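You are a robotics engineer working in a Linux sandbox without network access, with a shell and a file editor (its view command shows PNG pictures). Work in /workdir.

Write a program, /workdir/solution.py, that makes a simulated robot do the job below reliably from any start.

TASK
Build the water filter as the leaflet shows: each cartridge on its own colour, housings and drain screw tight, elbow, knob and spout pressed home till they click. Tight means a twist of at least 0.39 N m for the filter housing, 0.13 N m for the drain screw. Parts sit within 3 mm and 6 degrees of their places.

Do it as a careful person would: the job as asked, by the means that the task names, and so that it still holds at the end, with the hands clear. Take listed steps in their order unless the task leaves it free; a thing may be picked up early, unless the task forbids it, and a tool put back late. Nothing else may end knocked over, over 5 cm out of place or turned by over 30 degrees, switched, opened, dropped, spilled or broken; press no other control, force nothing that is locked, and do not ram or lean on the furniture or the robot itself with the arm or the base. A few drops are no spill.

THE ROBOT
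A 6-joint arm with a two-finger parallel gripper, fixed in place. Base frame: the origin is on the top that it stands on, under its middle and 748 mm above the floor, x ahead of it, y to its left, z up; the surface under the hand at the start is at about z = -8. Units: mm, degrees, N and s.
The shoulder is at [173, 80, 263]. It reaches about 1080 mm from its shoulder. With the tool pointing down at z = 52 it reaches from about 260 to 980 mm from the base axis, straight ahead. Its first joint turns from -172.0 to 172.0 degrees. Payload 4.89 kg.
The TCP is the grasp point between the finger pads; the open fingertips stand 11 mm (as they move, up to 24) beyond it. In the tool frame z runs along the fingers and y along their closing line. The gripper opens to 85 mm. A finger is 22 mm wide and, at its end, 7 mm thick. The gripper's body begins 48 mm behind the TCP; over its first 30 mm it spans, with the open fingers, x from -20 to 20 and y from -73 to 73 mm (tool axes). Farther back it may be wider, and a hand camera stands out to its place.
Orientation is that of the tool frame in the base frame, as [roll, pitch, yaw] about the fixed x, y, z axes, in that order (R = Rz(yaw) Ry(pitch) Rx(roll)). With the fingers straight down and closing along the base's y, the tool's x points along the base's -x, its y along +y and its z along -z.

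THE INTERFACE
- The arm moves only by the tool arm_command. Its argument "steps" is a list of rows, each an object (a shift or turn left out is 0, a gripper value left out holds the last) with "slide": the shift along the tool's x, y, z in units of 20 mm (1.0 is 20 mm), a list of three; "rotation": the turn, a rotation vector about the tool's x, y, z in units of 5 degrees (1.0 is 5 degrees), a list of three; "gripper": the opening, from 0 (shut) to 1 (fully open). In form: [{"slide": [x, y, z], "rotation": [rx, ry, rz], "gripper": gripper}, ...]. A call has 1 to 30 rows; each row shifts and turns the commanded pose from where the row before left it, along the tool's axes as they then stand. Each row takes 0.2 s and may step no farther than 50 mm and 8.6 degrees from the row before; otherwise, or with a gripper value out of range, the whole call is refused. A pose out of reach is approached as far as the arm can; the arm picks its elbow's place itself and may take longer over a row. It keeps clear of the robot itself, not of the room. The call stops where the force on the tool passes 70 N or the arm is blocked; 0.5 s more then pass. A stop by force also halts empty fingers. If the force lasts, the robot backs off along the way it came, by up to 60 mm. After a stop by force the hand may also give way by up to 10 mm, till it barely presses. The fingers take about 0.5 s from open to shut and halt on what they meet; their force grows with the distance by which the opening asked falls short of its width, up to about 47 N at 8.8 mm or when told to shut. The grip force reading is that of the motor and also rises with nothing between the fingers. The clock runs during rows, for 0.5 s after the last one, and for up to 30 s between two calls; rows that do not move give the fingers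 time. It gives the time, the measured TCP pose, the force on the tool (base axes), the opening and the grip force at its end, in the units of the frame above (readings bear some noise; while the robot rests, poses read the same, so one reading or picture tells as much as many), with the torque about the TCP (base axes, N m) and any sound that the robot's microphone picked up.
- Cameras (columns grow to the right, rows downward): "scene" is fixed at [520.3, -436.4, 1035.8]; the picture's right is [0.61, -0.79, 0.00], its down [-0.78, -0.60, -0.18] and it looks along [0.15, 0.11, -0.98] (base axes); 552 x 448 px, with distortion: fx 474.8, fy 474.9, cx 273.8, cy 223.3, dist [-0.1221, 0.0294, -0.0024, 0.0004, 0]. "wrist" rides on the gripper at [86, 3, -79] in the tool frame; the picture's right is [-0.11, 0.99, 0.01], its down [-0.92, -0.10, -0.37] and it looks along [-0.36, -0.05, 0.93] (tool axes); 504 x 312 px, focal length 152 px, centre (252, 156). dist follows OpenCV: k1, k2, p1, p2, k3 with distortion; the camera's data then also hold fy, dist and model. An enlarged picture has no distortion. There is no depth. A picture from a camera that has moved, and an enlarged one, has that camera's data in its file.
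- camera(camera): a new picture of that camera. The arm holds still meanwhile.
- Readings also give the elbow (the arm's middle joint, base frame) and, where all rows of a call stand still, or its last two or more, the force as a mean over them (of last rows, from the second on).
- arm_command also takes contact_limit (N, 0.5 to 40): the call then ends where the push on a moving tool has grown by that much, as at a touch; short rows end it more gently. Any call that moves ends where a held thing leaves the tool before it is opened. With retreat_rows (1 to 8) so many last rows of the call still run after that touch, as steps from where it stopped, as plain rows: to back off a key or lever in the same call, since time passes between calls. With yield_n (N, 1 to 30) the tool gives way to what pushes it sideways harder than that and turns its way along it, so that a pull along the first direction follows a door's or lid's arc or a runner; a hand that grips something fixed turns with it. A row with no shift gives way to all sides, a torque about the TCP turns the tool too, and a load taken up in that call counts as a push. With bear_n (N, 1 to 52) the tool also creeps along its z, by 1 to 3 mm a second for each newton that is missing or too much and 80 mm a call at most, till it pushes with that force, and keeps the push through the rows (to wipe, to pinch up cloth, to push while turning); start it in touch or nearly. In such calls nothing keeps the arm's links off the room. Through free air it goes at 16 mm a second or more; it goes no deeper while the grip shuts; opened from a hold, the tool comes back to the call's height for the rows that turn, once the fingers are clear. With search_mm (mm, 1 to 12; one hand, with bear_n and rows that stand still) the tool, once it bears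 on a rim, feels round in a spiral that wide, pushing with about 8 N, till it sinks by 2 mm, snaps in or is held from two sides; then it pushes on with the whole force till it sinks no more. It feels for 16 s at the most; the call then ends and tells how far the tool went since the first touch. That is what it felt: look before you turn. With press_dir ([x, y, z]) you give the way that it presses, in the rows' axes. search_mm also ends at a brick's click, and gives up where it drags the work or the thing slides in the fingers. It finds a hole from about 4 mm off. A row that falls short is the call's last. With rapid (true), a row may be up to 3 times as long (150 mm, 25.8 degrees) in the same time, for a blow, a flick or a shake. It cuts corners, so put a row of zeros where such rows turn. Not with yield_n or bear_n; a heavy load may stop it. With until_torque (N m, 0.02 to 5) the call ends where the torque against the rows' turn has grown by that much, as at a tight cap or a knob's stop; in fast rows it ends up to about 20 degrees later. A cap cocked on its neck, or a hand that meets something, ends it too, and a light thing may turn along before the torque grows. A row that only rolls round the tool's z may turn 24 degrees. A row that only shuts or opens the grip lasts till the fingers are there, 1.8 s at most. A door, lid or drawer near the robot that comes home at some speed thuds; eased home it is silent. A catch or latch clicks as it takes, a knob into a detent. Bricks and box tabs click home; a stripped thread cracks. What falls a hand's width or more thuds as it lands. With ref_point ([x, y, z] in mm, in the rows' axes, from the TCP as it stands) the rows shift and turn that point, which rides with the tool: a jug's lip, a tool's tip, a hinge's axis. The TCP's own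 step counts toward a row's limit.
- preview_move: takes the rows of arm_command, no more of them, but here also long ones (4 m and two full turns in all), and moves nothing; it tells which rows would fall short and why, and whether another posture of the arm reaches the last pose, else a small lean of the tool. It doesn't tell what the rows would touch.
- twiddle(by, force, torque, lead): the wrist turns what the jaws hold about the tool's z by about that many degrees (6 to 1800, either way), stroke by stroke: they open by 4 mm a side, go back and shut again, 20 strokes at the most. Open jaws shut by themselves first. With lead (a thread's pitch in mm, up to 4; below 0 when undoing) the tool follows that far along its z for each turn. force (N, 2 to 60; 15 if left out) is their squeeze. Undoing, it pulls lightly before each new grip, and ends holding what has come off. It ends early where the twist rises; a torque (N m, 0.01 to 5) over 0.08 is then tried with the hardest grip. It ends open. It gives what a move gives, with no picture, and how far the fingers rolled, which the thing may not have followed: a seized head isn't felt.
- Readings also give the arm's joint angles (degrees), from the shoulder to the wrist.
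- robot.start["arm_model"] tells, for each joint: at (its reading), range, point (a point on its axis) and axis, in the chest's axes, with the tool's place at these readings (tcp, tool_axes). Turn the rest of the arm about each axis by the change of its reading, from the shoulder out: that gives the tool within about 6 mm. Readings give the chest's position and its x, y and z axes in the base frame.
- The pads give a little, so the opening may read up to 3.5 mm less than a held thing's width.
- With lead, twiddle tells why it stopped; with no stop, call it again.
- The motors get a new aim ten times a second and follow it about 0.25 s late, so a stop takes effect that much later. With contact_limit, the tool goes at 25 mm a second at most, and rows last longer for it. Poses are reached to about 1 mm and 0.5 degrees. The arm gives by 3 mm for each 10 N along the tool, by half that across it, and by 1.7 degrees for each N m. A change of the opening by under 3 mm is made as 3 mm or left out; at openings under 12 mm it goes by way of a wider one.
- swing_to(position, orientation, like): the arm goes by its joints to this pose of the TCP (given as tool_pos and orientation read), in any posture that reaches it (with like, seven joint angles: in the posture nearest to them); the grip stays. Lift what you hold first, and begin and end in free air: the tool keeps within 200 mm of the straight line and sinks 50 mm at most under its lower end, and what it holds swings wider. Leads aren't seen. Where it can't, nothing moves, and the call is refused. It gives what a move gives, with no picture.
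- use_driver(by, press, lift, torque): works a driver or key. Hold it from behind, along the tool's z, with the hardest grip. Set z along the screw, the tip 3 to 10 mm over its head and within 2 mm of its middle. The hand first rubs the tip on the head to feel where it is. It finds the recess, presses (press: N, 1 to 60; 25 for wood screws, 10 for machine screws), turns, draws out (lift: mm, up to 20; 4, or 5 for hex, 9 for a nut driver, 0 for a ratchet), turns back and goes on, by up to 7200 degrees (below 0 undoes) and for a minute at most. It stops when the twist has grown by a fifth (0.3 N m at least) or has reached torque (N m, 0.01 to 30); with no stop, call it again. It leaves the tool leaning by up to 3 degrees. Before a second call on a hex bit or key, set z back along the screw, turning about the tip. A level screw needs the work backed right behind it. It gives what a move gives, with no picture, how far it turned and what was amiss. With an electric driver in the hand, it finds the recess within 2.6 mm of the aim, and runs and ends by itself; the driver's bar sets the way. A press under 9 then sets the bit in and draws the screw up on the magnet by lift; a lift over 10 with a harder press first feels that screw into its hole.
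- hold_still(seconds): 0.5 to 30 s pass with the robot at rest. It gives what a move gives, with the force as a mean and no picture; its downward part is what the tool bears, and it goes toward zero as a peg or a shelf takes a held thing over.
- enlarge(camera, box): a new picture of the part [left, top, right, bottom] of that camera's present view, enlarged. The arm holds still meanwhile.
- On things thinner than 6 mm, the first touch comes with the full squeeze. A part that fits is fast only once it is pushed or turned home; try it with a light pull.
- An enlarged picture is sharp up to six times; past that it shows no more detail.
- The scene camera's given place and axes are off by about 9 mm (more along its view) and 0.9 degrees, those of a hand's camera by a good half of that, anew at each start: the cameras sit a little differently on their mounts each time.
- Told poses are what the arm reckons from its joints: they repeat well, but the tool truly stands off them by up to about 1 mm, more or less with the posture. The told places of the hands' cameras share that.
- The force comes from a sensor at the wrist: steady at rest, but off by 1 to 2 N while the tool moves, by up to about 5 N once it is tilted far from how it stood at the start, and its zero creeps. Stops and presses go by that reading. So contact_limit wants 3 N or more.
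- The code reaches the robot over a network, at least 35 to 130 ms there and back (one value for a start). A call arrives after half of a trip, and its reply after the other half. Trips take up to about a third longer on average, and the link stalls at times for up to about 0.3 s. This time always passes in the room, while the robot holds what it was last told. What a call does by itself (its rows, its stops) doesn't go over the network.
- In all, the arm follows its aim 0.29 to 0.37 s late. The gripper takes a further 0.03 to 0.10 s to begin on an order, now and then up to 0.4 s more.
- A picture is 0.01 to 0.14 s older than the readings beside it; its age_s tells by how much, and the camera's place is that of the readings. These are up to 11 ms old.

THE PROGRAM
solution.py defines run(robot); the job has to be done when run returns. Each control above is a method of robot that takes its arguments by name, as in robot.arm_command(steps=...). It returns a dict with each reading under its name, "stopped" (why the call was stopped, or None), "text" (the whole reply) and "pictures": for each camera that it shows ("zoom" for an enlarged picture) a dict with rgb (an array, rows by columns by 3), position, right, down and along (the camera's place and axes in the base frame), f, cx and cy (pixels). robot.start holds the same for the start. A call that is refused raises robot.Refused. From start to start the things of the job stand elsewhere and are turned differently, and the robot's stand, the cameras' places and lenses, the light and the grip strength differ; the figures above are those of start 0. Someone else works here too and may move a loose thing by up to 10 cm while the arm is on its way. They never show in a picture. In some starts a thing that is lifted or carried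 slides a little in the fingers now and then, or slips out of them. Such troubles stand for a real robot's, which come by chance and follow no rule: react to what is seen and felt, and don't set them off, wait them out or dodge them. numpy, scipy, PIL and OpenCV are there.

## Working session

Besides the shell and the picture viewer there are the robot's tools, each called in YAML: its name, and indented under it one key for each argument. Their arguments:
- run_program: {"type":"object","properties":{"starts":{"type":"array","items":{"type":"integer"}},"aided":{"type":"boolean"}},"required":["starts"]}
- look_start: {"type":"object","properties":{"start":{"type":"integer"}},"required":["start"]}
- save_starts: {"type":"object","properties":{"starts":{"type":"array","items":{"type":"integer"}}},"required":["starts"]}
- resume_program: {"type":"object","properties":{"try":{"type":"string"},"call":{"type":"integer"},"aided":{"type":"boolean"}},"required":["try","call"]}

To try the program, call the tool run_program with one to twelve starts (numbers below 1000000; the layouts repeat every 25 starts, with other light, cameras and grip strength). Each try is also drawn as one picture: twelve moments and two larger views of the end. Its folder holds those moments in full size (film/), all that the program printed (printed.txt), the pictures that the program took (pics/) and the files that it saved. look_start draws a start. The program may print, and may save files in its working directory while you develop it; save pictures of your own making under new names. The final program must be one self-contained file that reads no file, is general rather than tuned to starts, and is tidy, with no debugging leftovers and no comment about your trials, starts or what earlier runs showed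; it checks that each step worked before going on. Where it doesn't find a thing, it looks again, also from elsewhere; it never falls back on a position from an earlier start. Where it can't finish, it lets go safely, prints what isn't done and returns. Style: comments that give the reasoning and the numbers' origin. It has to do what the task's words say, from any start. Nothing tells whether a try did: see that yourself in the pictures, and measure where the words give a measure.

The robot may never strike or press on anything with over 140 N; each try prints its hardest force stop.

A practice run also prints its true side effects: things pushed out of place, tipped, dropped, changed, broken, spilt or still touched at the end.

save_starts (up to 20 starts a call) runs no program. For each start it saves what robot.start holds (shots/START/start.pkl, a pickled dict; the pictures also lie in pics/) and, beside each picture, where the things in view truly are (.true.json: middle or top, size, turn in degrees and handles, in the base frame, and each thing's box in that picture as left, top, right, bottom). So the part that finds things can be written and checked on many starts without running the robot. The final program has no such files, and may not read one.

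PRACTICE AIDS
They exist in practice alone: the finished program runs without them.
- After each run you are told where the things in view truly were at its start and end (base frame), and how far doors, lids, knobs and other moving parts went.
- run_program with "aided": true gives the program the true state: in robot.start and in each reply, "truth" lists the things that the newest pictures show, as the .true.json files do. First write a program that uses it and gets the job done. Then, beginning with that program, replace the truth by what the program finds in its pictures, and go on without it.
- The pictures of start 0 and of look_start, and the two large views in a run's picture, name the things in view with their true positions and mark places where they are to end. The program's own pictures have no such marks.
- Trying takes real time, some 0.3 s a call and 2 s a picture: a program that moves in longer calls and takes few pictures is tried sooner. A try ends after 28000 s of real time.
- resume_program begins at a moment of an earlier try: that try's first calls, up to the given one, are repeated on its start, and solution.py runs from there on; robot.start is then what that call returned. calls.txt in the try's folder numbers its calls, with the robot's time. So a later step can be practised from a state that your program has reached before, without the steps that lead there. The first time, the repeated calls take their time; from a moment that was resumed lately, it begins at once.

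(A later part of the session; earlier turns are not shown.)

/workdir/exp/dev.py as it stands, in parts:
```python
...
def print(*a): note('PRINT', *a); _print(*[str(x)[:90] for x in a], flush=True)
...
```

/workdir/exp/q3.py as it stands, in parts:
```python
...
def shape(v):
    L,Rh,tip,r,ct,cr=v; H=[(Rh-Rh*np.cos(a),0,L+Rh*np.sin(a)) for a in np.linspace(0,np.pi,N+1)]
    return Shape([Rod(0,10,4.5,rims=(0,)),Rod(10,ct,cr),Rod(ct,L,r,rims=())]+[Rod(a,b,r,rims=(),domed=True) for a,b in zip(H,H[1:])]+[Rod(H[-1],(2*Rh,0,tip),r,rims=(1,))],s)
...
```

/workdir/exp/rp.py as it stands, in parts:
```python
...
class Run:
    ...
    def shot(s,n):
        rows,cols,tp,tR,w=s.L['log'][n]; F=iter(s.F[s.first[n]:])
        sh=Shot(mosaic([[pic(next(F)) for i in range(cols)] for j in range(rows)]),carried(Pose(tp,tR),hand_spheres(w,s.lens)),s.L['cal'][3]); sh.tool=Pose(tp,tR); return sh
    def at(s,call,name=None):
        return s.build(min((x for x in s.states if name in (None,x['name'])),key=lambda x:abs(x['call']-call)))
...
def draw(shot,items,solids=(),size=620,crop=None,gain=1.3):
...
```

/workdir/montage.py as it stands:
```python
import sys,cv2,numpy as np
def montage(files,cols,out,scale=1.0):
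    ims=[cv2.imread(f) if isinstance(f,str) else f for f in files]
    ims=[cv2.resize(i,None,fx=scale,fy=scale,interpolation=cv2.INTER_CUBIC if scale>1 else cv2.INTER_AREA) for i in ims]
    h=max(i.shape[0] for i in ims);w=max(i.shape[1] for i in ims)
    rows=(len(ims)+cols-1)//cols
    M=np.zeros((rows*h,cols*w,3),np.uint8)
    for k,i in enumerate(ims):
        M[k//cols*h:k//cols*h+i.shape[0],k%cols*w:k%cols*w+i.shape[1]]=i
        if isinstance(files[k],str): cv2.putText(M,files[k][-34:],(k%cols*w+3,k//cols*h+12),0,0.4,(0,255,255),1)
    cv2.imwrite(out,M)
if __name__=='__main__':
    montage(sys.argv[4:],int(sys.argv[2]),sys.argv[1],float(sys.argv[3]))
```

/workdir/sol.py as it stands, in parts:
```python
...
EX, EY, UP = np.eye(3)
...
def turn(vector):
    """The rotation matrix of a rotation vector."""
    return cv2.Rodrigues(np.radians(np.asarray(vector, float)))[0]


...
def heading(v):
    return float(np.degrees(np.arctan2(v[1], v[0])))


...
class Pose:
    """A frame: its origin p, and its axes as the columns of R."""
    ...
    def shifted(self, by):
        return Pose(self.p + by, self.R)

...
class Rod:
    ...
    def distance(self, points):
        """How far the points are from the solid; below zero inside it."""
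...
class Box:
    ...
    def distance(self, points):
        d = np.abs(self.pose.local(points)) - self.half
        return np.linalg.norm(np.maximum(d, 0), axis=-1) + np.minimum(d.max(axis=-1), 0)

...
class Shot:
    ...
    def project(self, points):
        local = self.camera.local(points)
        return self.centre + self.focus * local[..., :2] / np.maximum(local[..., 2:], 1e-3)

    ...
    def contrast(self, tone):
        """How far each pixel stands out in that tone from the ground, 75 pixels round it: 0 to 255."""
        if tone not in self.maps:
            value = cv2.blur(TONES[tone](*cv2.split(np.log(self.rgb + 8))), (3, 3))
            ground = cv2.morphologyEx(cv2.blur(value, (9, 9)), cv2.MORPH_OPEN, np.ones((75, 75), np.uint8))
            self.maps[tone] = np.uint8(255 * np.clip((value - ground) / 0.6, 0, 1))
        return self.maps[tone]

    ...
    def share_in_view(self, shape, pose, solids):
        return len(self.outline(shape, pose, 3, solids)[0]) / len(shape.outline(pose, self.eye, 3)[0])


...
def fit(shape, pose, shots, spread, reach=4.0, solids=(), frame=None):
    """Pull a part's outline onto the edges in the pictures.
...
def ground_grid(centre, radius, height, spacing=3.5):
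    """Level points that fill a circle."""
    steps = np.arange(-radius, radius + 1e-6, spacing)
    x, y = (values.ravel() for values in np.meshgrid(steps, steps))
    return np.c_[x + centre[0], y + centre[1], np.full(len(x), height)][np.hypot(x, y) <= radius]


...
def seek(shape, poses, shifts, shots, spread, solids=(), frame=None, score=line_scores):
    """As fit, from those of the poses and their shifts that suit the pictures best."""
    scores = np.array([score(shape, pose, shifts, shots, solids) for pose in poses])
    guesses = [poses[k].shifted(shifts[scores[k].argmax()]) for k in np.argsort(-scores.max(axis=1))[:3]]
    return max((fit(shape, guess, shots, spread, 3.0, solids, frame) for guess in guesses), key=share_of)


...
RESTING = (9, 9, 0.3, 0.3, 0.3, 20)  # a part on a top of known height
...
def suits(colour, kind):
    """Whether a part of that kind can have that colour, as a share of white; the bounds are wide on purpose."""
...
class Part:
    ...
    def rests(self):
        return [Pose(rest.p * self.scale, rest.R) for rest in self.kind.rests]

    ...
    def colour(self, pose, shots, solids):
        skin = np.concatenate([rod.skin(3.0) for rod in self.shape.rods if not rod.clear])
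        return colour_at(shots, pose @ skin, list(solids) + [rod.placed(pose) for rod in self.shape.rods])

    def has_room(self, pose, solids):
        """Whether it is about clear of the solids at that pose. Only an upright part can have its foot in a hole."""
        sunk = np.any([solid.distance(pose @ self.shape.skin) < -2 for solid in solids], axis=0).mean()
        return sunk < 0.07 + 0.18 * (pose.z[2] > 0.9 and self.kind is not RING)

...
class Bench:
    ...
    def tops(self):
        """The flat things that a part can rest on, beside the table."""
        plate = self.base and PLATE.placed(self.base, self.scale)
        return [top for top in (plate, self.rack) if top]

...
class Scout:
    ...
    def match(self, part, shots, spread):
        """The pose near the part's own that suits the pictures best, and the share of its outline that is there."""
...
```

```bash
cd /workdir && cat > exp/k2.py <<'E'
from rp import *
import time
R=Run('076_start324')
f,a,x=R.at(591,'find'); part=a[0]; b=f.bench
shots=[R.shot(n) for n in (105,106,107)]
solids=b.solids(part)
rest=part.rests()[1]
rest=rest.shifted(-(rest@part.shape.middle)*(1,1,0))
poses=[Pose(np.array([551,-188,b.table]),turn(UP*y))@rest for y in range(0,180,4)]
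pose,share=seek(part.shape,poses,ground_grid((0,0),14,0,2),shots,RESTING,solids)
print(share,pose@part.shape.middle,pose.z,part.has_room(pose,solids),part.colour(pose,shots,solids)/b.white,suits(part.colour(pose,shots,solids)/b.white,part.kind))
for s in shots: print(fit(part.shape,pose,[s],RESTING,2,solids)[1], s.share_in_view(part.shape,pose,solids))
ims=[draw(s,[(part.shape,pose)],solids,crop=np.vstack([pose@part.shape.skin+d for d in (-40,40)]),size=420,gain=1) for s in shots]
for s in shots:
    px=s.project(np.vstack([pose@part.shape.skin+d for d in (-40,40)])); lo=np.clip(px.min(0)-25,0,None).astype(int); hi=(px.max(0)+25).astype(int)
    im=s.contrast('light')[lo[1]:hi[1],lo[0]:hi[0]]; k=420/max(im.shape); ims.append(cv2.cvtColor(cv2.resize(im,None,fx=k,fy=k),cv2.COLOR_GRAY2BGR))
P=[np.pad(i,((0,420-i.shape[0]),(0,420-i.shape[1]),(0,0))) for i in ims]
cv2.imwrite('tmp/m1.png',np.vstack([np.hstack(P[:3]),np.hstack(P[3:])]))
E
python3 exp/k2.py
```

```text
0.656811951564204 [ 550.8 -187.4   18.6] [ 0.9  0.5 -0. ] False [0.7 0.7 0.6] True
0.754986792339953 0.9645390070921985
0.5619842018960431 0.6666666666666666
0.5174430850910252 0.8780487804878049
```

View /workdir/tmp/m1.png

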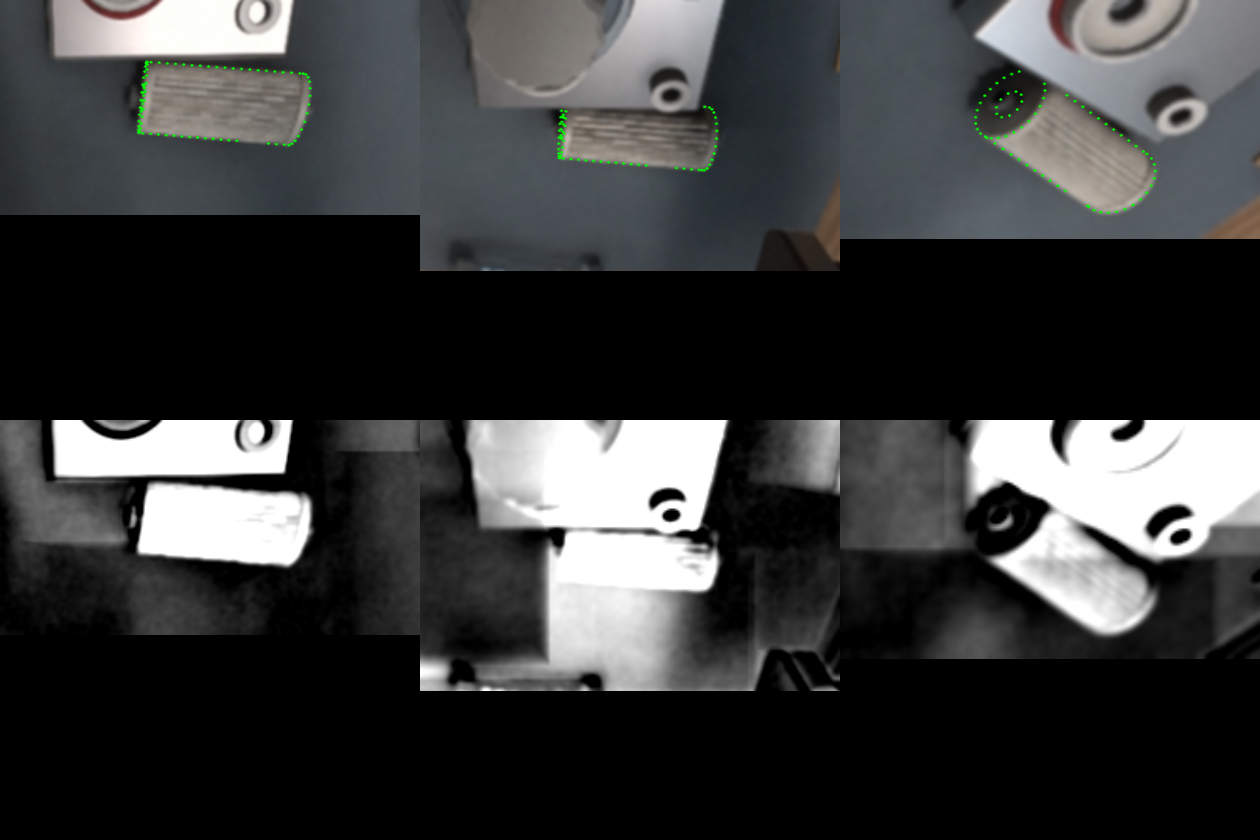

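```bash
cd /workdir && cat >> exp/k2.py <<'E'
for p in b.parts:
    if p is not part and p.pose:
        s=np.any([so.distance(pose@part.shape.skin)<-2 for so in p.solids()],axis=0).mean()
        if s: print(p.kind.name,p.middle,p.seated,s)
print([ (t.distance(pose@part.shape.skin)<-2).mean() for t in b.tops()])
for p in b.parts: print(p.kind.name,p.pose and p.middle,p.pose and p.pose.z,p.seated,p.fast)
print(b.base.p,heading(b.base.x),b.scale)
E
python3 exp/k2.py; sed -n 205,263p runs/076_start324/notes.txt; sed -n 560,590p runs/076_start324/calls.txt | cut -c1-260
```

```text
0.656811951564204 [ 550.8 -187.4   18.6] [ 0.9  0.5 -0. ] False [0.7 0.7 0.6] True
0.754986792339953 0.9645390070921985
0.5619842018960431 0.6666666666666666
0.5174430850910252 0.8780487804878049
housing [ 567.1 -136.4   27.5] False 0.1259259259259259
[np.float64(0.0), np.float64(0.0)]
core tube [ 695.  -287.2   83.3] [ 0. -0.  1.] True False
core tube [ 745.3 -359.    83.3] [ 0. -0.  1.] True False
core tube [ 644.9 -215.5   83.3] [ 0. -0.  1.] True False
spout [ 933.2 -421.8   76.2] [0.1 0.  1. ] False False
seal ring [ 695.3 -286.8   31.8] [ 0. -0.  1.] True False
seal ring [ 645.  -215.8   31.2] [-0.  0.  1.] True False
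seal ring [ 745.5 -358.5   31.3] [-0. -0.  1.] True False
orange cartridge [ 745.4 -359.2   88.8] [ 0. -0.  1.] True False
black cartridge [ 695.2 -287.5   88.8] [-0. -0.  1.] True False
white cartridge [ 645.  -215.7   88.8] [0. 0. 1.] False False
housing [ 745.3 -359.3   97.6] [-0. -0.  1.] True True
housing [ 567.1 -136.4   27.5] [ 0.9  0.4 -0. ] False False
housing [ 695.2 -287.5   97.6] [ 0. -0.  1.] True True
knob [ 672.1 -597.2   13.5] [ 0. -0.  1.] False False
drain screw [ 524.8 -448.2   10.6] [-0.  0.  1.] False False
elbow [ 555.  -503.4    5.4] [-0.8 -0.6  0. ] False False
[ 672.7 -303.2   -2.1] -55.0325081995458 1.15208160039269
400 #461   base 0.64 [ 0.4 -0.8 -0. ] 0.44 [ 671.8 -302.8   -2.1]
400 #462   guide 0.50 [-0.3 -0.1  0. ]
403 #465   over [ 0.4  0.4 97.9] -1.8
411 #468   down [-0.4 -0.1 -0.3] [-2.8 -0.3 -2.5] stopped in row 8: the force on the tool 
415 #471   match housing 1 0.67 [-1.8 -1.5  1.8] 1.2 
415 #471   sits [ 0.  -2.4  1.8] lean 1.2 yaw 0.0
415 #471   sits [ 0.  -2.4  1.8] lean 1.2 yaw 0.0
415 #471   proud 10.8
415 #471   stroke 330
420 #475   base 0.65 [ 0.2  0.4 -0. ] 0.53 [ 671.7 -302.6   -2.1]
432 #480   turned 330 [-0.6 -0.1  6. ] [-0.6  0.3  0.7] 0.08 38.9 26.9 False
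443 #482   turned 660 [-0.6  0.1  3.9] [-0.9  0.9 -0.3] 0.07 38.9 26.6 False
465 #487   turned 989 [-0.4 -0.3  1.2] [-0.6  0.2  1. ] -0.03 38.9 26.4 False
475 #490   turned 1066 [-0.2  0.3  1. ] [-0.6  0.   1. ] -0.44 38.9 28.6 stopped in row 17: the torque grew by th
479 #492     lean [-7.4  3.4 20.9] [ 744.8 -357.4  173.5]
480 #493     lean [-9.2  4.5 26.7] [ 744.8 -357.4  173.5]
481 #494     lean [-11.6   5.6  31.1] [ 744.8 -357.4  173.5]
482 #495     twist -165.8 0.86 [-10.9   5.3  32.1] [ 744.8 -357.4  173.5]
486 #499   match housing 1 0.62 [ 0.3 -0.3  2.1] 0.5 
486 #499   sits [0.4 0.  2.1] lean 0.5 yaw 0.0
486 #499   proud 2.1
486 #499 PART 10 housing 0.0
486 #500   match black cartridge 1 0.72 [ 0.3  0.2 -0.7] 0.4 
486 #500   sits [-0.1  0.3 -0.7] lean 0.4 yaw 0.0
486 #500   sits [-0.1  0.3 -0.7] lean 0.4 yaw 0.0
486 #500   proud -0.7
486 #526   plan az 9 tilt 40 -> az 150 tilt -50 cost 16 19 [ 693.9 -286.7   43.2]
502 #532   match housing 1 0.59 [-0.7 -0.1  0. ] 0.3 
511 #536   gripped 58.3 58.3 [-3.3  1.4  0.3] 94.6
511 #538   match housing 1 0.57 [ 0.3 -0.2 -0.1] 0.8 
512 #539   weight 2.6 0.11
521 #545   in hand 0.57 0.59 aside 0.8 [ 0.2 -0.2 -0.4] [-0.1 -0.7  0.2]  
521 #546   base 0.68 [ 0.5 -0.  -0. ] 0.14 [ 672.2 -302.6   -2.1]
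521 #547   guide 0.60 [ 0.3 -0.1  0. ]
524 #550   over [ 0.2 -0.2 97.9] -0.6
532 #553   down [-0.  -0.1 -0.7] [ 1.8 -1.9 -5.6] stopped in row 8: the force on the tool 
536 #556   match housing 1 0.62 [-1.4  0.7  2.6] 1.5 
536 #556   sits [-1.4 -0.7  2.6] lean 1.5 yaw 0.0
536 #556   sits [-1.4 -0.7  2.6] lean 1.5 yaw 0.0
536 #556   proud 11.6
536 #556   stroke 330
545 #562   base 0.67 [ 0.6 -0.6 -0. ] 0.32 [ 673.1 -303.3   -2.1]
557 #567   turned 330 [ 0.6 -0.7  5.8] [-0.5  0.2  0.4] 0.08 38.9 26.9 False
568 #569   turned 660 [ 0.4 -0.6  3.8] [-1.   0.6  0.2] 0.05 38.9 26.5 False
591 #574   turned 990 [ 0.3 -0.6  1.3] [-1.1  1.   0.2] 0.08 38.9 27.4 False
601 #577   turned 1066 [ 0.2 -0.7  0.6] [-1.7  0.4  0.1] -0.06 38.5 24.3 stopped in row 18: the torque grew by th
606 #579     lean [-7.2  4.3 22.2] [ 695.1 -287.5  173.5]
606 #580     lean [-7.5  5.4 28.3] [ 695.1 -287.5  173.5]
607 #581     lean [-10.1   6.1  32.8] [ 695.1 -287.5  173.5]
608 #582     twist -163.2 0.15 [-8.8  5.2 33.1] [ 695.1 -287.5  173.4]
609 #583     twist -161.8 0.37 [-9.4  7.2 33.4] [ 695.1 -287.5  173.4]
610 #584     twist -160.3 0.74 [-9.1  4.9 30.8] [ 695.1 -287.5  173.4]
613 #586   slow way out
616 #588   match housing 1 0.62 [-0.1 -0.3  1.3] 0.4 
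616 #588   sits [ 0.2 -0.3  1.3] lean 0.4 yaw 0.0
616 #588   proud 1.3
616 #588 PART 11 housing -76.0
616 #589   match white cartridge 1 0.04 [-0.1 -0.5 -2.2] 0.6 
616 #591   base 0.52 [-0.3  0.1  0. ] 0.16 [ 672.7 -303.2   -2.1]
560 545.3 s arm_command
561 545.4 s enlarge
562 545.4 s enlarge
563 547.1 s arm_command
564 548.9 s arm_command
565 550.2 s arm_command
566 551.5 s arm_command
567 557.0 s arm_command
568 562.4 s arm_command
569 567.9 s arm_command
570 573.5 s arm_command
571 574.4 s arm_command
572 581.9 s arm_command
573 588.7 s arm_command
574 590.8 s arm_command
575 595.8 s arm_command
576 596.7 s arm_command
577 601.3 s arm_command
578 604.2 s arm_command
579 605.6 s arm_command
580 606.5 s arm_command
581 607.4 s arm_command
582 608.3 s arm_command
583 609.3 s arm_command
584 610.4 s arm_command
585 611.3 s arm_command
586 612.6 s arm_command
587 615.5 s arm_command
588 615.5 s enlarge
589 615.9 s enlarge
590 616.0 s enlarge
```

```bash
cd /workdir && grep -c "slow way out" runs/076_*/notes.txt; grep -B1 "slow way out" runs/076_*/notes.txt | cut -c1-170 | head -40; sed -n 1,215p src/g_plan.py
```

```text
runs/076_start318/notes.txt:2
runs/076_start319/notes.txt:6
runs/076_start320/notes.txt:8
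runs/076_start321/notes.txt:5
runs/076_start322/notes.txt:3
runs/076_start323/notes.txt:6
runs/076_start324/notes.txt:1
runs/076_start325/notes.txt:2
runs/076_start326/notes.txt:5
runs/076_start327/notes.txt:2
runs/076_start318/notes.txt-1362 #1530   press 40 [471.5 -76.9  89.5] [-3.5  1.3 39.1] snap
runs/076_start318/notes.txt:1364 #1532   slow way out
--
runs/076_start318/notes.txt-1414 #1568   press 25 [ 589.8 -169.6   82. ] [-3.3  2.9 25.3] snap
runs/076_start318/notes.txt:1417 #1570   slow way out
--
runs/076_start319/notes.txt-201 #180   tamped [-0.2 -0.7 -0.8] [-0.5  0.5  3.6]
runs/076_start319/notes.txt:203 #182   slow way out
--
runs/076_start319/notes.txt-601 #468     twist -163.1 0.58 [-10.2   4.8  34.6] [ 695.7 -248.6  153.9]
runs/076_start319/notes.txt:603 #470   slow way out
--
runs/076_start319/notes.txt-771 #577     twist -162.7 0.66 [-8.4  4.6 34.6] [ 631.2 -198.5  153.6]
runs/076_start319/notes.txt:773 #579   slow way out
--
runs/076_start319/notes.txt-1131 #915     twist -163.4 0.97 [-10.5   3.5  31.4] [ 567.5 -147.9  153.7]
runs/076_start319/notes.txt:1134 #917   slow way out
--
runs/076_start319/notes.txt-1508 #1165   press 25 [ 505. -185.   81.] [-2.1  3.  23.4] snap
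runs/076_start319/notes.txt:1511 #1167   slow way out
--
runs/076_start319/notes.txt-1560 #1201   press 25 [ 620.2 -276.3   73.3] [-1.2  0.5 21.6] snap
runs/076_start319/notes.txt:1563 #1203   slow way out
--
runs/076_start320/notes.txt-137 #126   tamped [ 0.2  0.3 -0.8] [-1.5  1.   3.8]
runs/076_start320/notes.txt:139 #128   slow way out
--
runs/076_start320/notes.txt-226 #197 PRINT core tube: it has slipped out of the jaws
runs/076_start320/notes.txt:229 #199   slow way out
--
runs/076_start320/notes.txt-401 #358 PRINT white cartridge: it has slipped out of the jaws
runs/076_start320/notes.txt:403 #360   slow way out
--
runs/076_start320/notes.txt-594 #500     twist -152.9 0.62 [-8.3 -2.2 28.5] [ 764.6 -154.1  158.8]
runs/076_start320/notes.txt:597 #502   slow way out
--
runs/076_start320/notes.txt-728 #562     twist -165.3 0.52 [-11.   -1.5  32.1] [708.3 -95.6 160.5]
runs/076_start320/notes.txt:731 #564   slow way out
--
runs/076_start320/notes.txt-873 #647     twist -148.7 0.56 [-3.2 -1.7 26.8] [652.9 -37.3 157.7]
# --------------------------------------------------------------------------------------------------
# Planning: how to hold a part, where to look from, and how to get there without touching anything.
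# --------------------------------------------------------------------------------------------------

ROOM = 12.0  # more room than this round the hand is no better
STRADDLE = 16.0  # the jaws come down this much wider than what they are to grip
RELEASE = 10.0  # and open by this much to let go
LIFT = 20.0  # a straight lift that frees a part from any hole that it stands in
CLUTTER = 110.0  # a loose thing that has been moved unseen may stand this high over the table
DETOUR = 20.0  # the cost of setting a part down to grip it anew; an easy move costs about 10

Move = collections.namedtuple('Move', 'cost grasp goal')
cost_of = operator.attrgetter('cost')


def slant(tool):
    """The cost of leaning the hand: an upright one grips deepest and sees best."""
    return (angle_between(tool.z, -UP) / 25) ** 2


class Obstacles:
    def __init__(self, solids):
        self.solids = solids
        self.middles = np.reshape([solid.middle for solid in solids], (-1, 3))
        self.reaches = np.reshape([solid.reach for solid in solids], (-1, 1))

    def gaps(self, spheres):
        """How near the spheres come to each of the solids that are close by."""
        near = cdist(self.middles, spheres[:, :3]) < self.reaches + spheres[:, 3] + 2 * ROOM
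        return [(solid.distance(spheres[row, :3]) - spheres[row, 3]).min()
                for solid, row in zip(self.solids, near) if row.any()]


class Grasp:
    """A pose of the tool on a part, and the part's width there."""

    def __init__(self, tool, part_pose, width, cost=0.0, straddle=STRADDLE):
        self.tool, self.width, self.cost = tool, width, cost
        self.hold = tool.inverse() @ part_pose
        self.opening = min(width + straddle, FULL_OPENING)


class Planner:
    def __init__(self, arm, camera, bench):
        self.arm, self.kinematics, self.lens, self.bench = arm, arm.kinematics, camera.lens, bench

    def body(self, opening, load=()):
        """The hand, and the points of what it holds, as spheres in the tool frame."""
        hand = hand_spheres(opening, self.lens)
        # Only the fingertips are meant to come close to things; the rest is also less well measured.
        return np.concatenate([hand + np.outer(hand[:, 2] < -20, (0, 0, 0, 3)),
                               np.c_[np.reshape(load, (-1, 3)), np.ones(len(load))]])

    def gaps(self, pose, q, body, obstacles):
        """The gaps round hand and arm."""
        body = carried(pose, body)
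        arm, links = self.kinematics.bulk(q)
        return np.array(obstacles.gaps(np.concatenate([body, arm + (0, 0, 0, 10)]))
                        + [(link.distance(body[:, :3]) - body[:, 3]).min() for link in links])

    def strain(self, pose, body, obstacles):
        """A cost for being near things and near the joints' limits; infinite where it can't be."""
        q = self.kinematics.joints(pose)
        if q is None:
            return np.inf
        gaps = self.gaps(pose, q, body, obstacles)
        if gaps.min() < 0.5:
            return np.inf
        spare = np.minimum(q - self.kinematics.low, self.kinematics.high - q)
        # With the elbow bent by under 22 degrees, the arm is within 12 mm of its full reach.
        return (np.sum(np.maximum(ROOM / gaps - 1, 0)) + np.sum(np.maximum(20 - spare, 0) ** 2) / 30
                + 1.5 * max(22 - q[2], 0) + abs(q[5]) / 120)

    def height(self, pose, body):
        return (body[:, :3] @ pose.R[2] - body[:, 3]).min() + pose.p[2] - self.bench.table

    def lifted(self, pose, by):
        """The pose that much higher, and drawn in as far as the arm's reach then asks."""
        for inward in np.r_[0, np.geomspace(3, 300, 30)]:
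            higher = pose.shifted(by * UP - inward * level(heading(pose.p)))
            if self.kinematics.joints(higher) is not None:
                return higher
        return pose

    def rise(self, pose, body, height, back=0.0, spacing=15.0):
        """Poses that lead back along the fingers and then up, till all of the body is that high."""
        way = [pose.shifted(-by * pose.z) for by in np.arange(0, back + 1, spacing)]
        climb = height - self.height(way[-1], body)
        count = int(np.ceil(climb / spacing - 0.1))
        return way + [self.lifted(way[-1], climb * (k + 1) / count) for k in range(count)]

    def way_out(self, pose, opening, obstacles, height):
        """The cost and the poses of the better way for the open hand to go from the pose, or to come."""
        body, best = self.body(opening), (np.inf, None)
        for back in (0.0, 45.0):
            worst, way = 0.0, self.rise(pose, body, height, back)
            for at in way:
                worst = max(worst, back / 45 + self.strain(at, body, obstacles))
                if worst >= best[0]:
                    break
            if worst < best[0] or not back:
                best = worst, way
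        return best if best[0] < np.inf and all(map(self.arm.can_reach, (pose, best[1][-1]))) else (np.inf, best[1])

    def climb(self, pose, body, height, radii):
        """Poses that lead up till all of the body is that high, and to between those distances from the robot."""
        leg, out = self.rise(pose, body, height, spacing=30), level(heading(pose.p))
        short = max(radii[0] - np.hypot(*pose.p[:2]), 0)
        leg = [at.shifted(np.clip(30 * (k - 1), 0, short) * out) for k, at in enumerate(leg)]
        while np.hypot(*leg[-1].p[:2]) > radii[1]:
            leg.append(leg[-1].shifted(-30 * out))
        return leg

    def route(self, start, goal, body, obstacles):
        """Poses that lead up, across by the joints, and down to the goal, and whether each is tight."""
        best = (-17, None)
        heights = ([0] if dist(start.p[:2], goal.p[:2]) < 100 else []) + [CLUTTER + 30, 190, 250, 330]
        # Close by a wall, the hand has to draw in before it can turn; close by the robot, it has to make outward.
        for radii, height in itertools.product(((0, np.inf), (0, 750), (500, 750), (500, 600)), heights):
            up, down = self.climb(start, body, height, radii), self.climb(goal, body, height, radii)[::-1]
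            first, last = (self.kinematics.joints(pose) for pose in (up[-1], down[0]))
            first = self.arm.q if first is None else first
            if not self.arm.can_reach(down[0]):
                continue
            over = [self.kinematics.chain(q)[1] for q in np.linspace(first, last, 21)]
            rows = sum(max(dist(a.p, b.p) / 36, a.angle_to(b) / 6.3) for a, b in zip(over, over[1:]))
            over = [self.kinematics.chain(q)[1] for q in np.linspace(first, last, int(rows) + 2)[1:-1]]
            over = [self.lifted(pose, max(height - self.height(pose, body), 0)) for pose in over]
            # The arm lags and cuts corners on its way across, so it needs more room there.
            way = [(pose, self.least_gap(pose, body, obstacles) - need)
                   for leg, need in ((up[1:] + up[1:][-1:], 1), (over, 18), (down[:1] + down, 1)) for pose in leg]
            least = min(spare for _, spare in way)
            if least > best[0] and self.arm.gets_along([pose for pose, _ in way]):
                best = least, [(pose, spare < 0) for pose, spare in way + way[-1:]]
            note('  route refused', radii, height) if least > best[0] else 0  # DEV
            if best[0] >= 0:
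                break
        note('  route', radii, height, '%.0f' % best[0]) if radii[0] else 0  # DEV
        if best[1] is None:
            raise Blocked('no free way there')
        return best[1]

    def least_gap(self, pose, body, obstacles):
        q = self.kinematics.joints(pose)
        return -99.0 if q is None else self.gaps(pose, q, body, obstacles).min()

    def viewpoint(self, points, body, part, earlier, distance):
        """A pose that shows the points, which may be the part's, from another side than the earlier eyes; or None."""
        target, options = points.mean(axis=0), []
        points = points[::len(points) // 40 + 1]
        # These sight lines (in the tool frame) pass the open fingers and lie well inside the picture.
        sights = unit([(-0.3, 0, 1), (0.1, 0, 1), (-0.2, 0.55, 1), (-0.2, -0.55, 1)])
        for azimuth, tilt, sight, far in itertools.product(range(0, 360, 30), range(-45, 46, 15), sights, (1, 1.4)):
            axes = tool_axes(heading(self.arm.pose.y) + azimuth, tilt)
            eye = target - far * distance * axes @ sight
            pose = Pose(eye - axes @ self.lens.p, axes)
            q = self.kinematics.joints(pose)
            if q is not None:
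                alike = sum(max(45 - angle_between(eye - target, other - target), 0) for other in earlier)
                flat = max(angle_between(eye - target, UP) - 30, 0)
                options.append((np.abs(q - self.arm.q).max() / 10 + alike / 2 + flat / 3 + 5 * far, eye, pose))
        solids, obstacles = self.bench.solids(part), Obstacles(self.bench.obstacles(self.bench.held))
        best = (np.inf, None)
        for cost, eye, pose in sorted(options, key=lambda option: option[0]):
            if cost < best[0] and self.height(pose, body) > CLUTTER:
                cost += 30 * hidden(points, eye, solids).mean()
                if cost < best[0] and self.least_gap(pose, body, obstacles) > 20 and self.arm.can_reach(pose):
                    best = cost, pose
        return best[1]

    def grasps(self, part, pose, grips):
        """Every way to grip the part at that pose with the jaws level."""
        skews, asides, straddles = (0,), (0,), (STRADDLE,)
        if pose is part.cramped:
            # Then the jaws may turn the part as they shut, take it with the pads' edges, and come down close by it.
            skews, asides, straddles = (0, -15, 15, -30, 30), (0, -6, 6), (STRADDLE, 6)
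        for (rank, (x, z, width, closing)), twin, skew in itertools.product(enumerate(grips), part.twins(pose), skews):
            width, point = width * part.scale, twin @ (part.scale * np.array([x, 0, z]))
            twin, floor = twin.turned(turn(UP * skew), point), self.bench.floor_at(point)
            first = heading(twin.R.T @ cross(UP, twin.z))
            lines = [level(first + angle) for angle in range(0, 360, 15)] if closing is None else [closing, -closing]
            for line, tilt, aside in itertools.product(lines @ twin.R.T, range(-60, 61, 10), asides):
                if abs(line[2]) < (0.2 if closing is None else 0.39):
                    axes = tool_axes(heading(line) + 90, tilt)
                    tip = point + axes @ (aside, 0, GRIP_DEPTH * part.scale)
                    # The lower corner of a tilted pad has to stay off what the part lies on.
                    raised = max(floor + 1.1 + PAD_WIDTH / 2 * abs(axes[2, 0]) - tip[2], 0)
                    tool = Pose(tip + raised * UP - tip_length(width) * axes[:, 2], axes)
                    failures = sum(tool.angle_to(other) < 25 for other in part.failed_grasps)
                    # The camera has to see the spout's foot to bring it to its port, and then its hook to turn it true.
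                    blind = part.kind is SPOUT and tool.x @ twin.x * (-1 if part.seated else 1) > 0.45
                    # The jaws set a round part square between them.
                    square = swing_onto(twin.z, twin.z - (twin.z @ tool.y) * tool.y * (closing is None))
                    shaky = abs(skew) + 2 * abs(aside) + 2 * raised ** 2 * (part.kind is RING)
                    cost = 2 * rank + slant(tool) + 6 * failures + 15 * blind + shaky
                    for straddle in straddles:
                        yield Grasp(tool, twin.turned(square, point), width, cost + STRADDLE - straddle, straddle)

    def picks(self, part, pose, grasps, others):
        """Those of the grasps that the hand can get to among the other solids, the best first."""
        around, including = Obstacles(others), Obstacles(others + part.solids(pose))
        queue = [(grasp.cost, number, 0, grasp) for number, grasp in enumerate(grasps)
                 if self.kinematics.joints(grasp.tool.shifted(LIFT * UP)) is not None]
        # Each further check can only add to a grasp's cost, so it is made only for the best so far.
        heapq.heapify(queue)
        while queue and queue[0][0] < np.inf:
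            _, number, checks, grasp = heapq.heappop(queue)
            if checks == 0:
                grasp.cost += self.strain(grasp.tool, self.body(grasp.width), around) / 2
            elif checks == 1:
                grasp.cost += self.way_out(grasp.tool, grasp.opening, including, self.hover(part, pose))[0]
            else:
                yield grasp
                continue
            heapq.heappush(queue, (grasp.cost, number, checks + 1, grasp))
```

```bash
cd /workdir && cat src/b_arm.py; ls runs/076_start324 runs/076_start324/film; ls -d runs/077*
```

```text
# --------------------------------------------------------------------------------------------------
# The arm: kinematics, its bulk, and moves along a list of poses.
# --------------------------------------------------------------------------------------------------

FULL_OPENING = 85.0
PAD_WIDTH = 22.0


class Trouble(Exception):
    """A step didn't work out; the caller looks again and tries anew."""


class Blocked(Trouble):
    """Something is in the way of the hand or the arm."""


def tool_axes(azimuth, tilt=0.0):
    """Jaws level, the camera toward azimuth; a tilt above 0 points the fingers that way too."""
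    x = level(azimuth)
    return np.column_stack([x, cross(-UP, x), -UP]) @ turn(EY * tilt)


def tip_length(opening):
    """How far the fingertips stand beyond the TCP: 11 mm open and 24 shut, on links of 57 mm."""
    return float(np.sqrt(57.0 ** 2 - (opening / 2 - 5.5) ** 2) - 32.7)


def beads(a, b, radius, spacing=None):
    """A row of spheres (x, y, z, radius) from a to b."""
    count = int(dist(a, b) / (spacing or radius)) + 2
    return np.c_[np.linspace(a, b, count), np.full(count, radius)]


def carried(pose, spheres):
    return np.column_stack([pose @ spheres[:, :3], spheres[:, 3]])


class Kinematics:
    """Closed-form kinematics of the elbow-up posture that the arm starts in."""

    def __init__(self, start):
        model = start['arm_model']
        points, side = np.array(model['point']), np.array(model['axis'][1])
        self.origin = points[0] + start['chest position']
        self.upper, self.fore = dist(points[0], points[3]), dist(points[3], points[4])
        self.shoulder_offset, self.fore_offset, self.offset = (points[[1, 4, 5]] - points[0]) @ side
        to_tcp = np.array(model['tcp']) - points[5]
        self.link, self.hand = (abs(to_tcp @ model['axis'][joint]) for joint in (5, 6))
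        # The third of the seven listed joints is a dummy. The limits keep the arm off its stops
        # and off its singular postures: the straight elbow and the aligned wrist.
        self.low, self.high = np.delete(np.array(model['range']), 2, axis=0).T + [[4], [-4]]
        self.low[2], self.low[4], self.high[4] = 10.0, 18.0, 162.0

    def joints(self, pose):
        """The joint angles for a pose of the TCP, or None where it is out of reach."""
        centre = pose.p - self.hand * pose.z - self.origin
        radius = np.hypot(*centre[:2])
        if radius < 1.2 * self.offset:
            return None
        q1 = heading(centre) - np.degrees(np.arcsin(self.offset / radius))
        out, side = level(q1), level(q1 + 90)
        pitch = np.arctan2(-pose.z @ out, -pose.z[2])
        link = np.cos(pitch) * out - np.sin(pitch) * UP
        u, z = (centre - self.link * link) @ np.c_[out, UP]
        cosine = (u * u + z * z - self.upper ** 2 - self.fore ** 2) / (2 * self.upper * self.fore)
        if abs(cosine) > 1:
            return None
        q3 = np.arccos(cosine)
        q2 = np.arctan2(u, z) - np.arctan2(self.fore * np.sin(q3), self.upper + self.fore * cosine)
        q5 = np.arccos(np.clip(pose.z @ side, -1, 1))
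        q6 = np.arctan2(pose.y @ link, -pose.x @ link)
        q = np.r_[q1, np.degrees([q2, q3, q2 + q3 - pitch, q5, q6])]
        return q if np.all((q >= self.low) & (q <= self.high)) else None

    def chain(self, q):
        """The elbow, the three points of the wrist, and the pose of the TCP."""
        out, side = level(q[0]), level(q[0] + 90)
        a, b, pitch = np.radians([q[1], q[1] + q[2], q[1] + q[2] - q[3]])
        elbow = self.origin + self.fore_offset * side + self.upper * (np.sin(a) * out + np.cos(a) * UP)
        first = elbow + self.fore * (np.sin(b) * out + np.cos(b) * UP)
        second = first + (self.offset - self.fore_offset) * side
        link = np.cos(pitch) * out - np.sin(pitch) * UP
        third = second + self.link * link
        z = turn(-link * q[4]) @ side
        R = np.column_stack([-link, cross(link, z), z]) @ turn(UP * q[5])
        return (elbow, first, second, third), Pose(third + self.hand * z, R)

    def bulk(self, q):
        """Forearm and wrist as spheres, and upper arm and forearm as rods for the hand to avoid."""
        (elbow, first, second, third), pose = self.chain(q)
        side = level(q[0] + 90)
        # Each wrist housing juts out behind its joint.
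        spheres = [beads(elbow, first, 48), beads(first - 20 * side, second, 48, 30),
                   beads(second - 25 * unit(third - second), third, 48, 30),
                   beads(third - 25 * pose.z, third, 48, 30)]
        upper = self.origin + self.shoulder_offset * side, elbow + (self.shoulder_offset - self.fore_offset) * side
        return np.concatenate(spheres), [Rod(*upper, 65), Rod(elbow, first, 50)]


@functools.lru_cache
def hand_spheres(opening, lens):
    """The hand as spheres in the tool frame, as measured in pictures of it from two sides."""
    half, tip = opening / 2, tip_length(opening)
    finger = [beads((x, half + 3.5, tip - 3.5), (x, half + 3.5, tip - 36), 3.8, 5) for x in (-7.5, 0, 7.5)]
    finger += [beads((0, half + 8, tip - 13), (0, half + 8, tip - 40), 7)]
    for x in (-7, 7):
        finger += [beads((x, half + 9, tip - 47), (x, half + 26, tip - 50), 8.5),
                   beads((x, half + 26, tip - 50), (x, 58 + opening / 10, -68 - opening / 4), 8.5),
                   beads((1.6 * x, half + 9, tip - 47), (1.6 * x, 13, -80), 8)]
    finger = np.concatenate(finger)
    camera = lens.p - 16 * lens.z
    return np.concatenate([
        finger, finger * (1, -1, 1, 1),
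        beads((0, -12, -70), (0, 12, -70), 22, 12), beads((0, -24, -88), (0, 24, -88), 23, 16),
        beads((0, 0, -128), (0, 0, -220), 42, 20), beads((-38, 0, -102), (-38, 0, -110), 26),
        beads(camera - 5 * lens.x, camera + 5 * lens.x, 22), beads(camera, (38, 0, -122), 14)])


def row_between(here, there):
    """The row of a command that leads from one pose to the other."""
    return {'slide': (here.local(there.p) / 20).round(6).tolist(),
            'rotation': (turn_vector(here.R.T @ there.R) / 5).round(6).tolist()}


class Arm:
    """Moves the robot and keeps its latest readings."""

    def __init__(self, robot):
        self.robot = robot
        self.kinematics, self.previews = Kinematics(robot.start), {}
        self.heard, self.zero, self.zero_torque = '', 0.0, np.zeros(3)
        self.read(robot.start)
        # Rows add up from the commanded pose, which under load is not the measured one.
        self.aim = self.pose

    def read(self, reply):
        self.pose = Pose(reply['tool_pos'],
                         Rotation.from_euler('xyz', reply['orientation'], degrees=True).as_matrix())
        self.q = np.delete(np.array(reply['joint angles'], float), 2)
        self.force = np.array(reply['contact_force'], float)
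        self.torque = np.array(reply['wrist_torque'], float)
        self.opening = reply['grip_width']
        self.squeeze = reply['grasp_force']
        self.stopped = reply['stopped'] or 'out of reach' in reply['text'] and 'the arm fell short'
        self.heard += str(reply.get('heard', ''))

    def command(self, rows, **options):
        try:
            self.read(self.robot.arm_command(steps=rows, **options))
        except self.robot.Refused as refusal:
            raise Trouble(f'the move was refused: {refusal}') from refusal

    def gets_along(self, poses):
        """Whether the arm can go through the poses without meeting the robot's body; the robot is asked."""
        way = [self.pose] + poses[::-(len(poses) // 30 + 1)][::-1]
        return 'fall short' not in self.robot.preview_move(steps=list(map(row_between, way, way[1:])))['text']

    def can_reach(self, pose):
        """The same for one pose. It is in doubt only if the arm is turned far round, leans back or is folded up."""
        q = self.kinematics.joints(pose)
        if q is None or abs(q[0]) < 95 and q[1] > -10 and q[2] < 139:
            return q is not None
        posture = tuple(np.round(q / (4, 6, 3, 12, 12, 30)))
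        if posture not in self.previews:
            way = [self.kinematics.chain(joints)[1] for joints in np.linspace(self.q, q, 13)]
            self.previews[posture] = self.gets_along(way)
        return self.previews[posture]

    def unloaded(self):
        """In free air the tool is where it was told to be."""
        self.aim = self.pose

    def trim(self):
        """In free air, before a touch: have the next move make up for the arm's miss, as far as that repeats."""
        self.aim = self.aim.toward(self.pose, 0.6)
        # The force reads off by up to 5 N, according to how the tool is tilted.
        self.zero, self.zero_torque = float(np.clip(self.force[2], -6, 6)), self.torque

    def follow(self, goals, step=40.0, swing=7.0, **options):
        """Go straight from pose to pose, by at most step and swing a row. False if stopped.

        A number among the poses sets the opening.
        """
        rows, way = [], [self.aim]
        for goal in goals:
            start = way[-1]
            if not isinstance(goal, Pose):
                rows.append({'gripper': float(np.clip(goal / FULL_OPENING, 0, 1))})
                way.append(start)
                continue
            count = max(1, int(np.ceil(max(dist(start.p, goal.p) / step, start.angle_to(goal) / swing) - 1e-3)))
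            for k in range(count):
                way.append(start.toward(goal, (k + 1) / count))
                rows.append(row_between(*way[-2:]))
        for first in range(0, len(rows), 30):
            leg = way[first:first + 31]
            self.command(rows[first:first + 30], **options)
            self.aim = leg[-1]
            if self.stopped:
                # A stop leaves the commanded pose on the path, as far along as the tool got.
                fine = [a.toward(b, share) for a, b in zip(leg, leg[1:]) for share in np.linspace(0, 1, 21)]
                self.aim = min(fine, key=lambda at: dist(at.p, self.pose.p) + at.angle_to(self.pose))
                return False
        return True

    def shift(self, by, **options):
        return self.follow([self.aim.shifted(by)], **options)

    def screwing(self, angle, advance=0.0):
        """Poses that roll the tool on by that angle, and advance it along its z."""
        shares = np.linspace(0, 1, 2 + int(abs(angle) / 120))[1:]
        return [self.aim @ Pose(share * advance * UP, turn(share * angle * UP)) for share in shares]

    def grip(self, opening):
        self.follow([opening, self.aim])

    def rest(self):
        """Stand still for a moment: only then do force and torque read true."""
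        self.command([{}, {}])

    def wait(self, seconds):
        self.read(self.robot.hold_still(seconds=seconds))

    def bear(self, force):
        """Press straight down. Giving way to the sides keeps the arm's flexing from dragging the base."""
        force = min(max(force + self.zero, 1), 52)
        self.command([{}] * 4, bear_n=force, press_dir=(-self.pose.R[2]).tolist(), yield_n=2)
        self.unloaded()


runs/076_start324:
calls.txt
film
film.png
log.pkl
notes.txt
pics
printed.txt
solution.py

runs/076_start324/film:
00_0s.png
01_67s.png
02_113s.png
03_164s.png
04_231s.png
05_319s.png
06_448s.png
07_627s.png
08_922s.png
09_1145s.png
10_1353s.png
11_1443s.png
runs/077_start324
```

```bash
cd /workdir && cat > exp/k1.py <<'E'
from rp import *
R=Run('076_start322'); ims=[]
for x in R.states:
    if x['call']<260 and x['name'] in('match','find'): print(x['name'],x['call'],x['shot'],[(t,v) for t,v in x['args'] if t in('part','shots')])
for c in (74,200):
    f,a,x=R.at(c,'match'); part,shots,spread=a; b=f.bench; solids=b.solids(part)
    pose,share=f.match(part,shots,tuple(spread)); print(part.kind.name,share,pose@part.shape.middle,pose.z, np.any([solid.distance(pose @ part.shape.skin) < -2 for solid in solids], axis=0).mean(), min(solid.distance(pose @ part.shape.skin).min() for solid in solids))
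    best=(None,0)
    for rest in part.rests():
        rest=rest.shifted(-(rest@part.shape.middle)*(1,1,0))
        poses=[Pose(np.array([855,-305,b.table]),turn(UP*y))@rest for y in range(0,360,10)]
        p,s=seek(part.shape,poses,ground_grid((0,0),14,0,1),shots,RESTING,solids)
        print('  ',round(s,2),p@part.shape.middle,p.z,part.has_room(p,solids)); best=max(best,(p,s),key=share_of)
    for s in shots: ims.append(draw(s,[(part.shape,best[0])],solids,crop=np.vstack([pose@part.shape.skin+d for d in (-12,12)]),size=380,gain=2.2))
cv2.imwrite('tmp/m1.png',np.hstack([np.pad(i,((0,380-i.shape[0]),(0,380-i.shape[1]),(0,0))) for i in ims]))
E
python3 exp/k1.py
```

```text
find 68 8 [('part', 13), ('shots', [0, 1, 2, 3, 4])]
match 74 10 [('part', 13), ('shots', [8, 9])]
match 80 12 [('part', 13), ('shots', [10, 11])]
match 83 13 [('part', 6), ('shots', [12])]
match 88 14 [('part', 6), ('shots', [13])]
match 101 18 [('part', 6), ('shots', [17])]
match 103 19 [('part', 6), ('shots', [18])]
match 106 20 [('part', 4), ('shots', [19])]
match 111 21 [('part', 4), ('shots', [20])]
match 124 25 [('part', 4), ('shots', [24])]
match 126 26 [('part', 4), ('shots', [25])]
match 129 27 [('part', 5), ('shots', [26])]
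match 134 28 [('part', 5), ('shots', [27])]
match 147 32 [('part', 5), ('shots', [31])]
match 149 33 [('part', 5), ('shots', [32])]
find 150 33 [('part', 13)]
match 200 39 [('part', 13), ('shots', [37, 38])]
match 206 41 [('part', 13), ('shots', [39, 40])]
find 207 41 [('part', 13)]
match 257 47 [('part', 13), ('shots', [45, 46])]
find 258 47 [('part', 13)]
  match knob 2 0.27 [-0.3 -0.4  0.8] 5.8 
knob 0.2693631204572275 [ 849.5 -295.    10.8] [ 0.5 -0.9 -0.1] 0.05 -6.313654487370911
   0.24 [ 851.6 -296.6   11.6] [0. 0. 1.] True
   0.45 [ 855.2 -304.5    9.9] [-0.5  0.9 -0. ] True
   0.24 [ 853.2 -296.8    8.8] [-0.6 -0.5  0.6] True
   0.21 [ 849.7 -297.7   11.6] [ 0. -0. -1.] True
  match knob 2 0.34 [-0.1  0.  -0.1] 6.8 
knob 0.33871441996296253 [ 849.8 -294.5    9.9] [ 0.5 -0.9 -0.1] 0.04285714285714286 -6.260030669668225
   0.21 [ 852.7 -294.7   11.7] [ 0. -0.  1.] True
   0.45 [ 855.3 -304.6    9.7] [-0.5  0.9  0. ] True
   0.21 [ 847.8 -301.     8.8] [0.6 0.5 0.6] True
   0.26 [ 855.6 -293.7   11.8] [-0. -0. -1.] True
```

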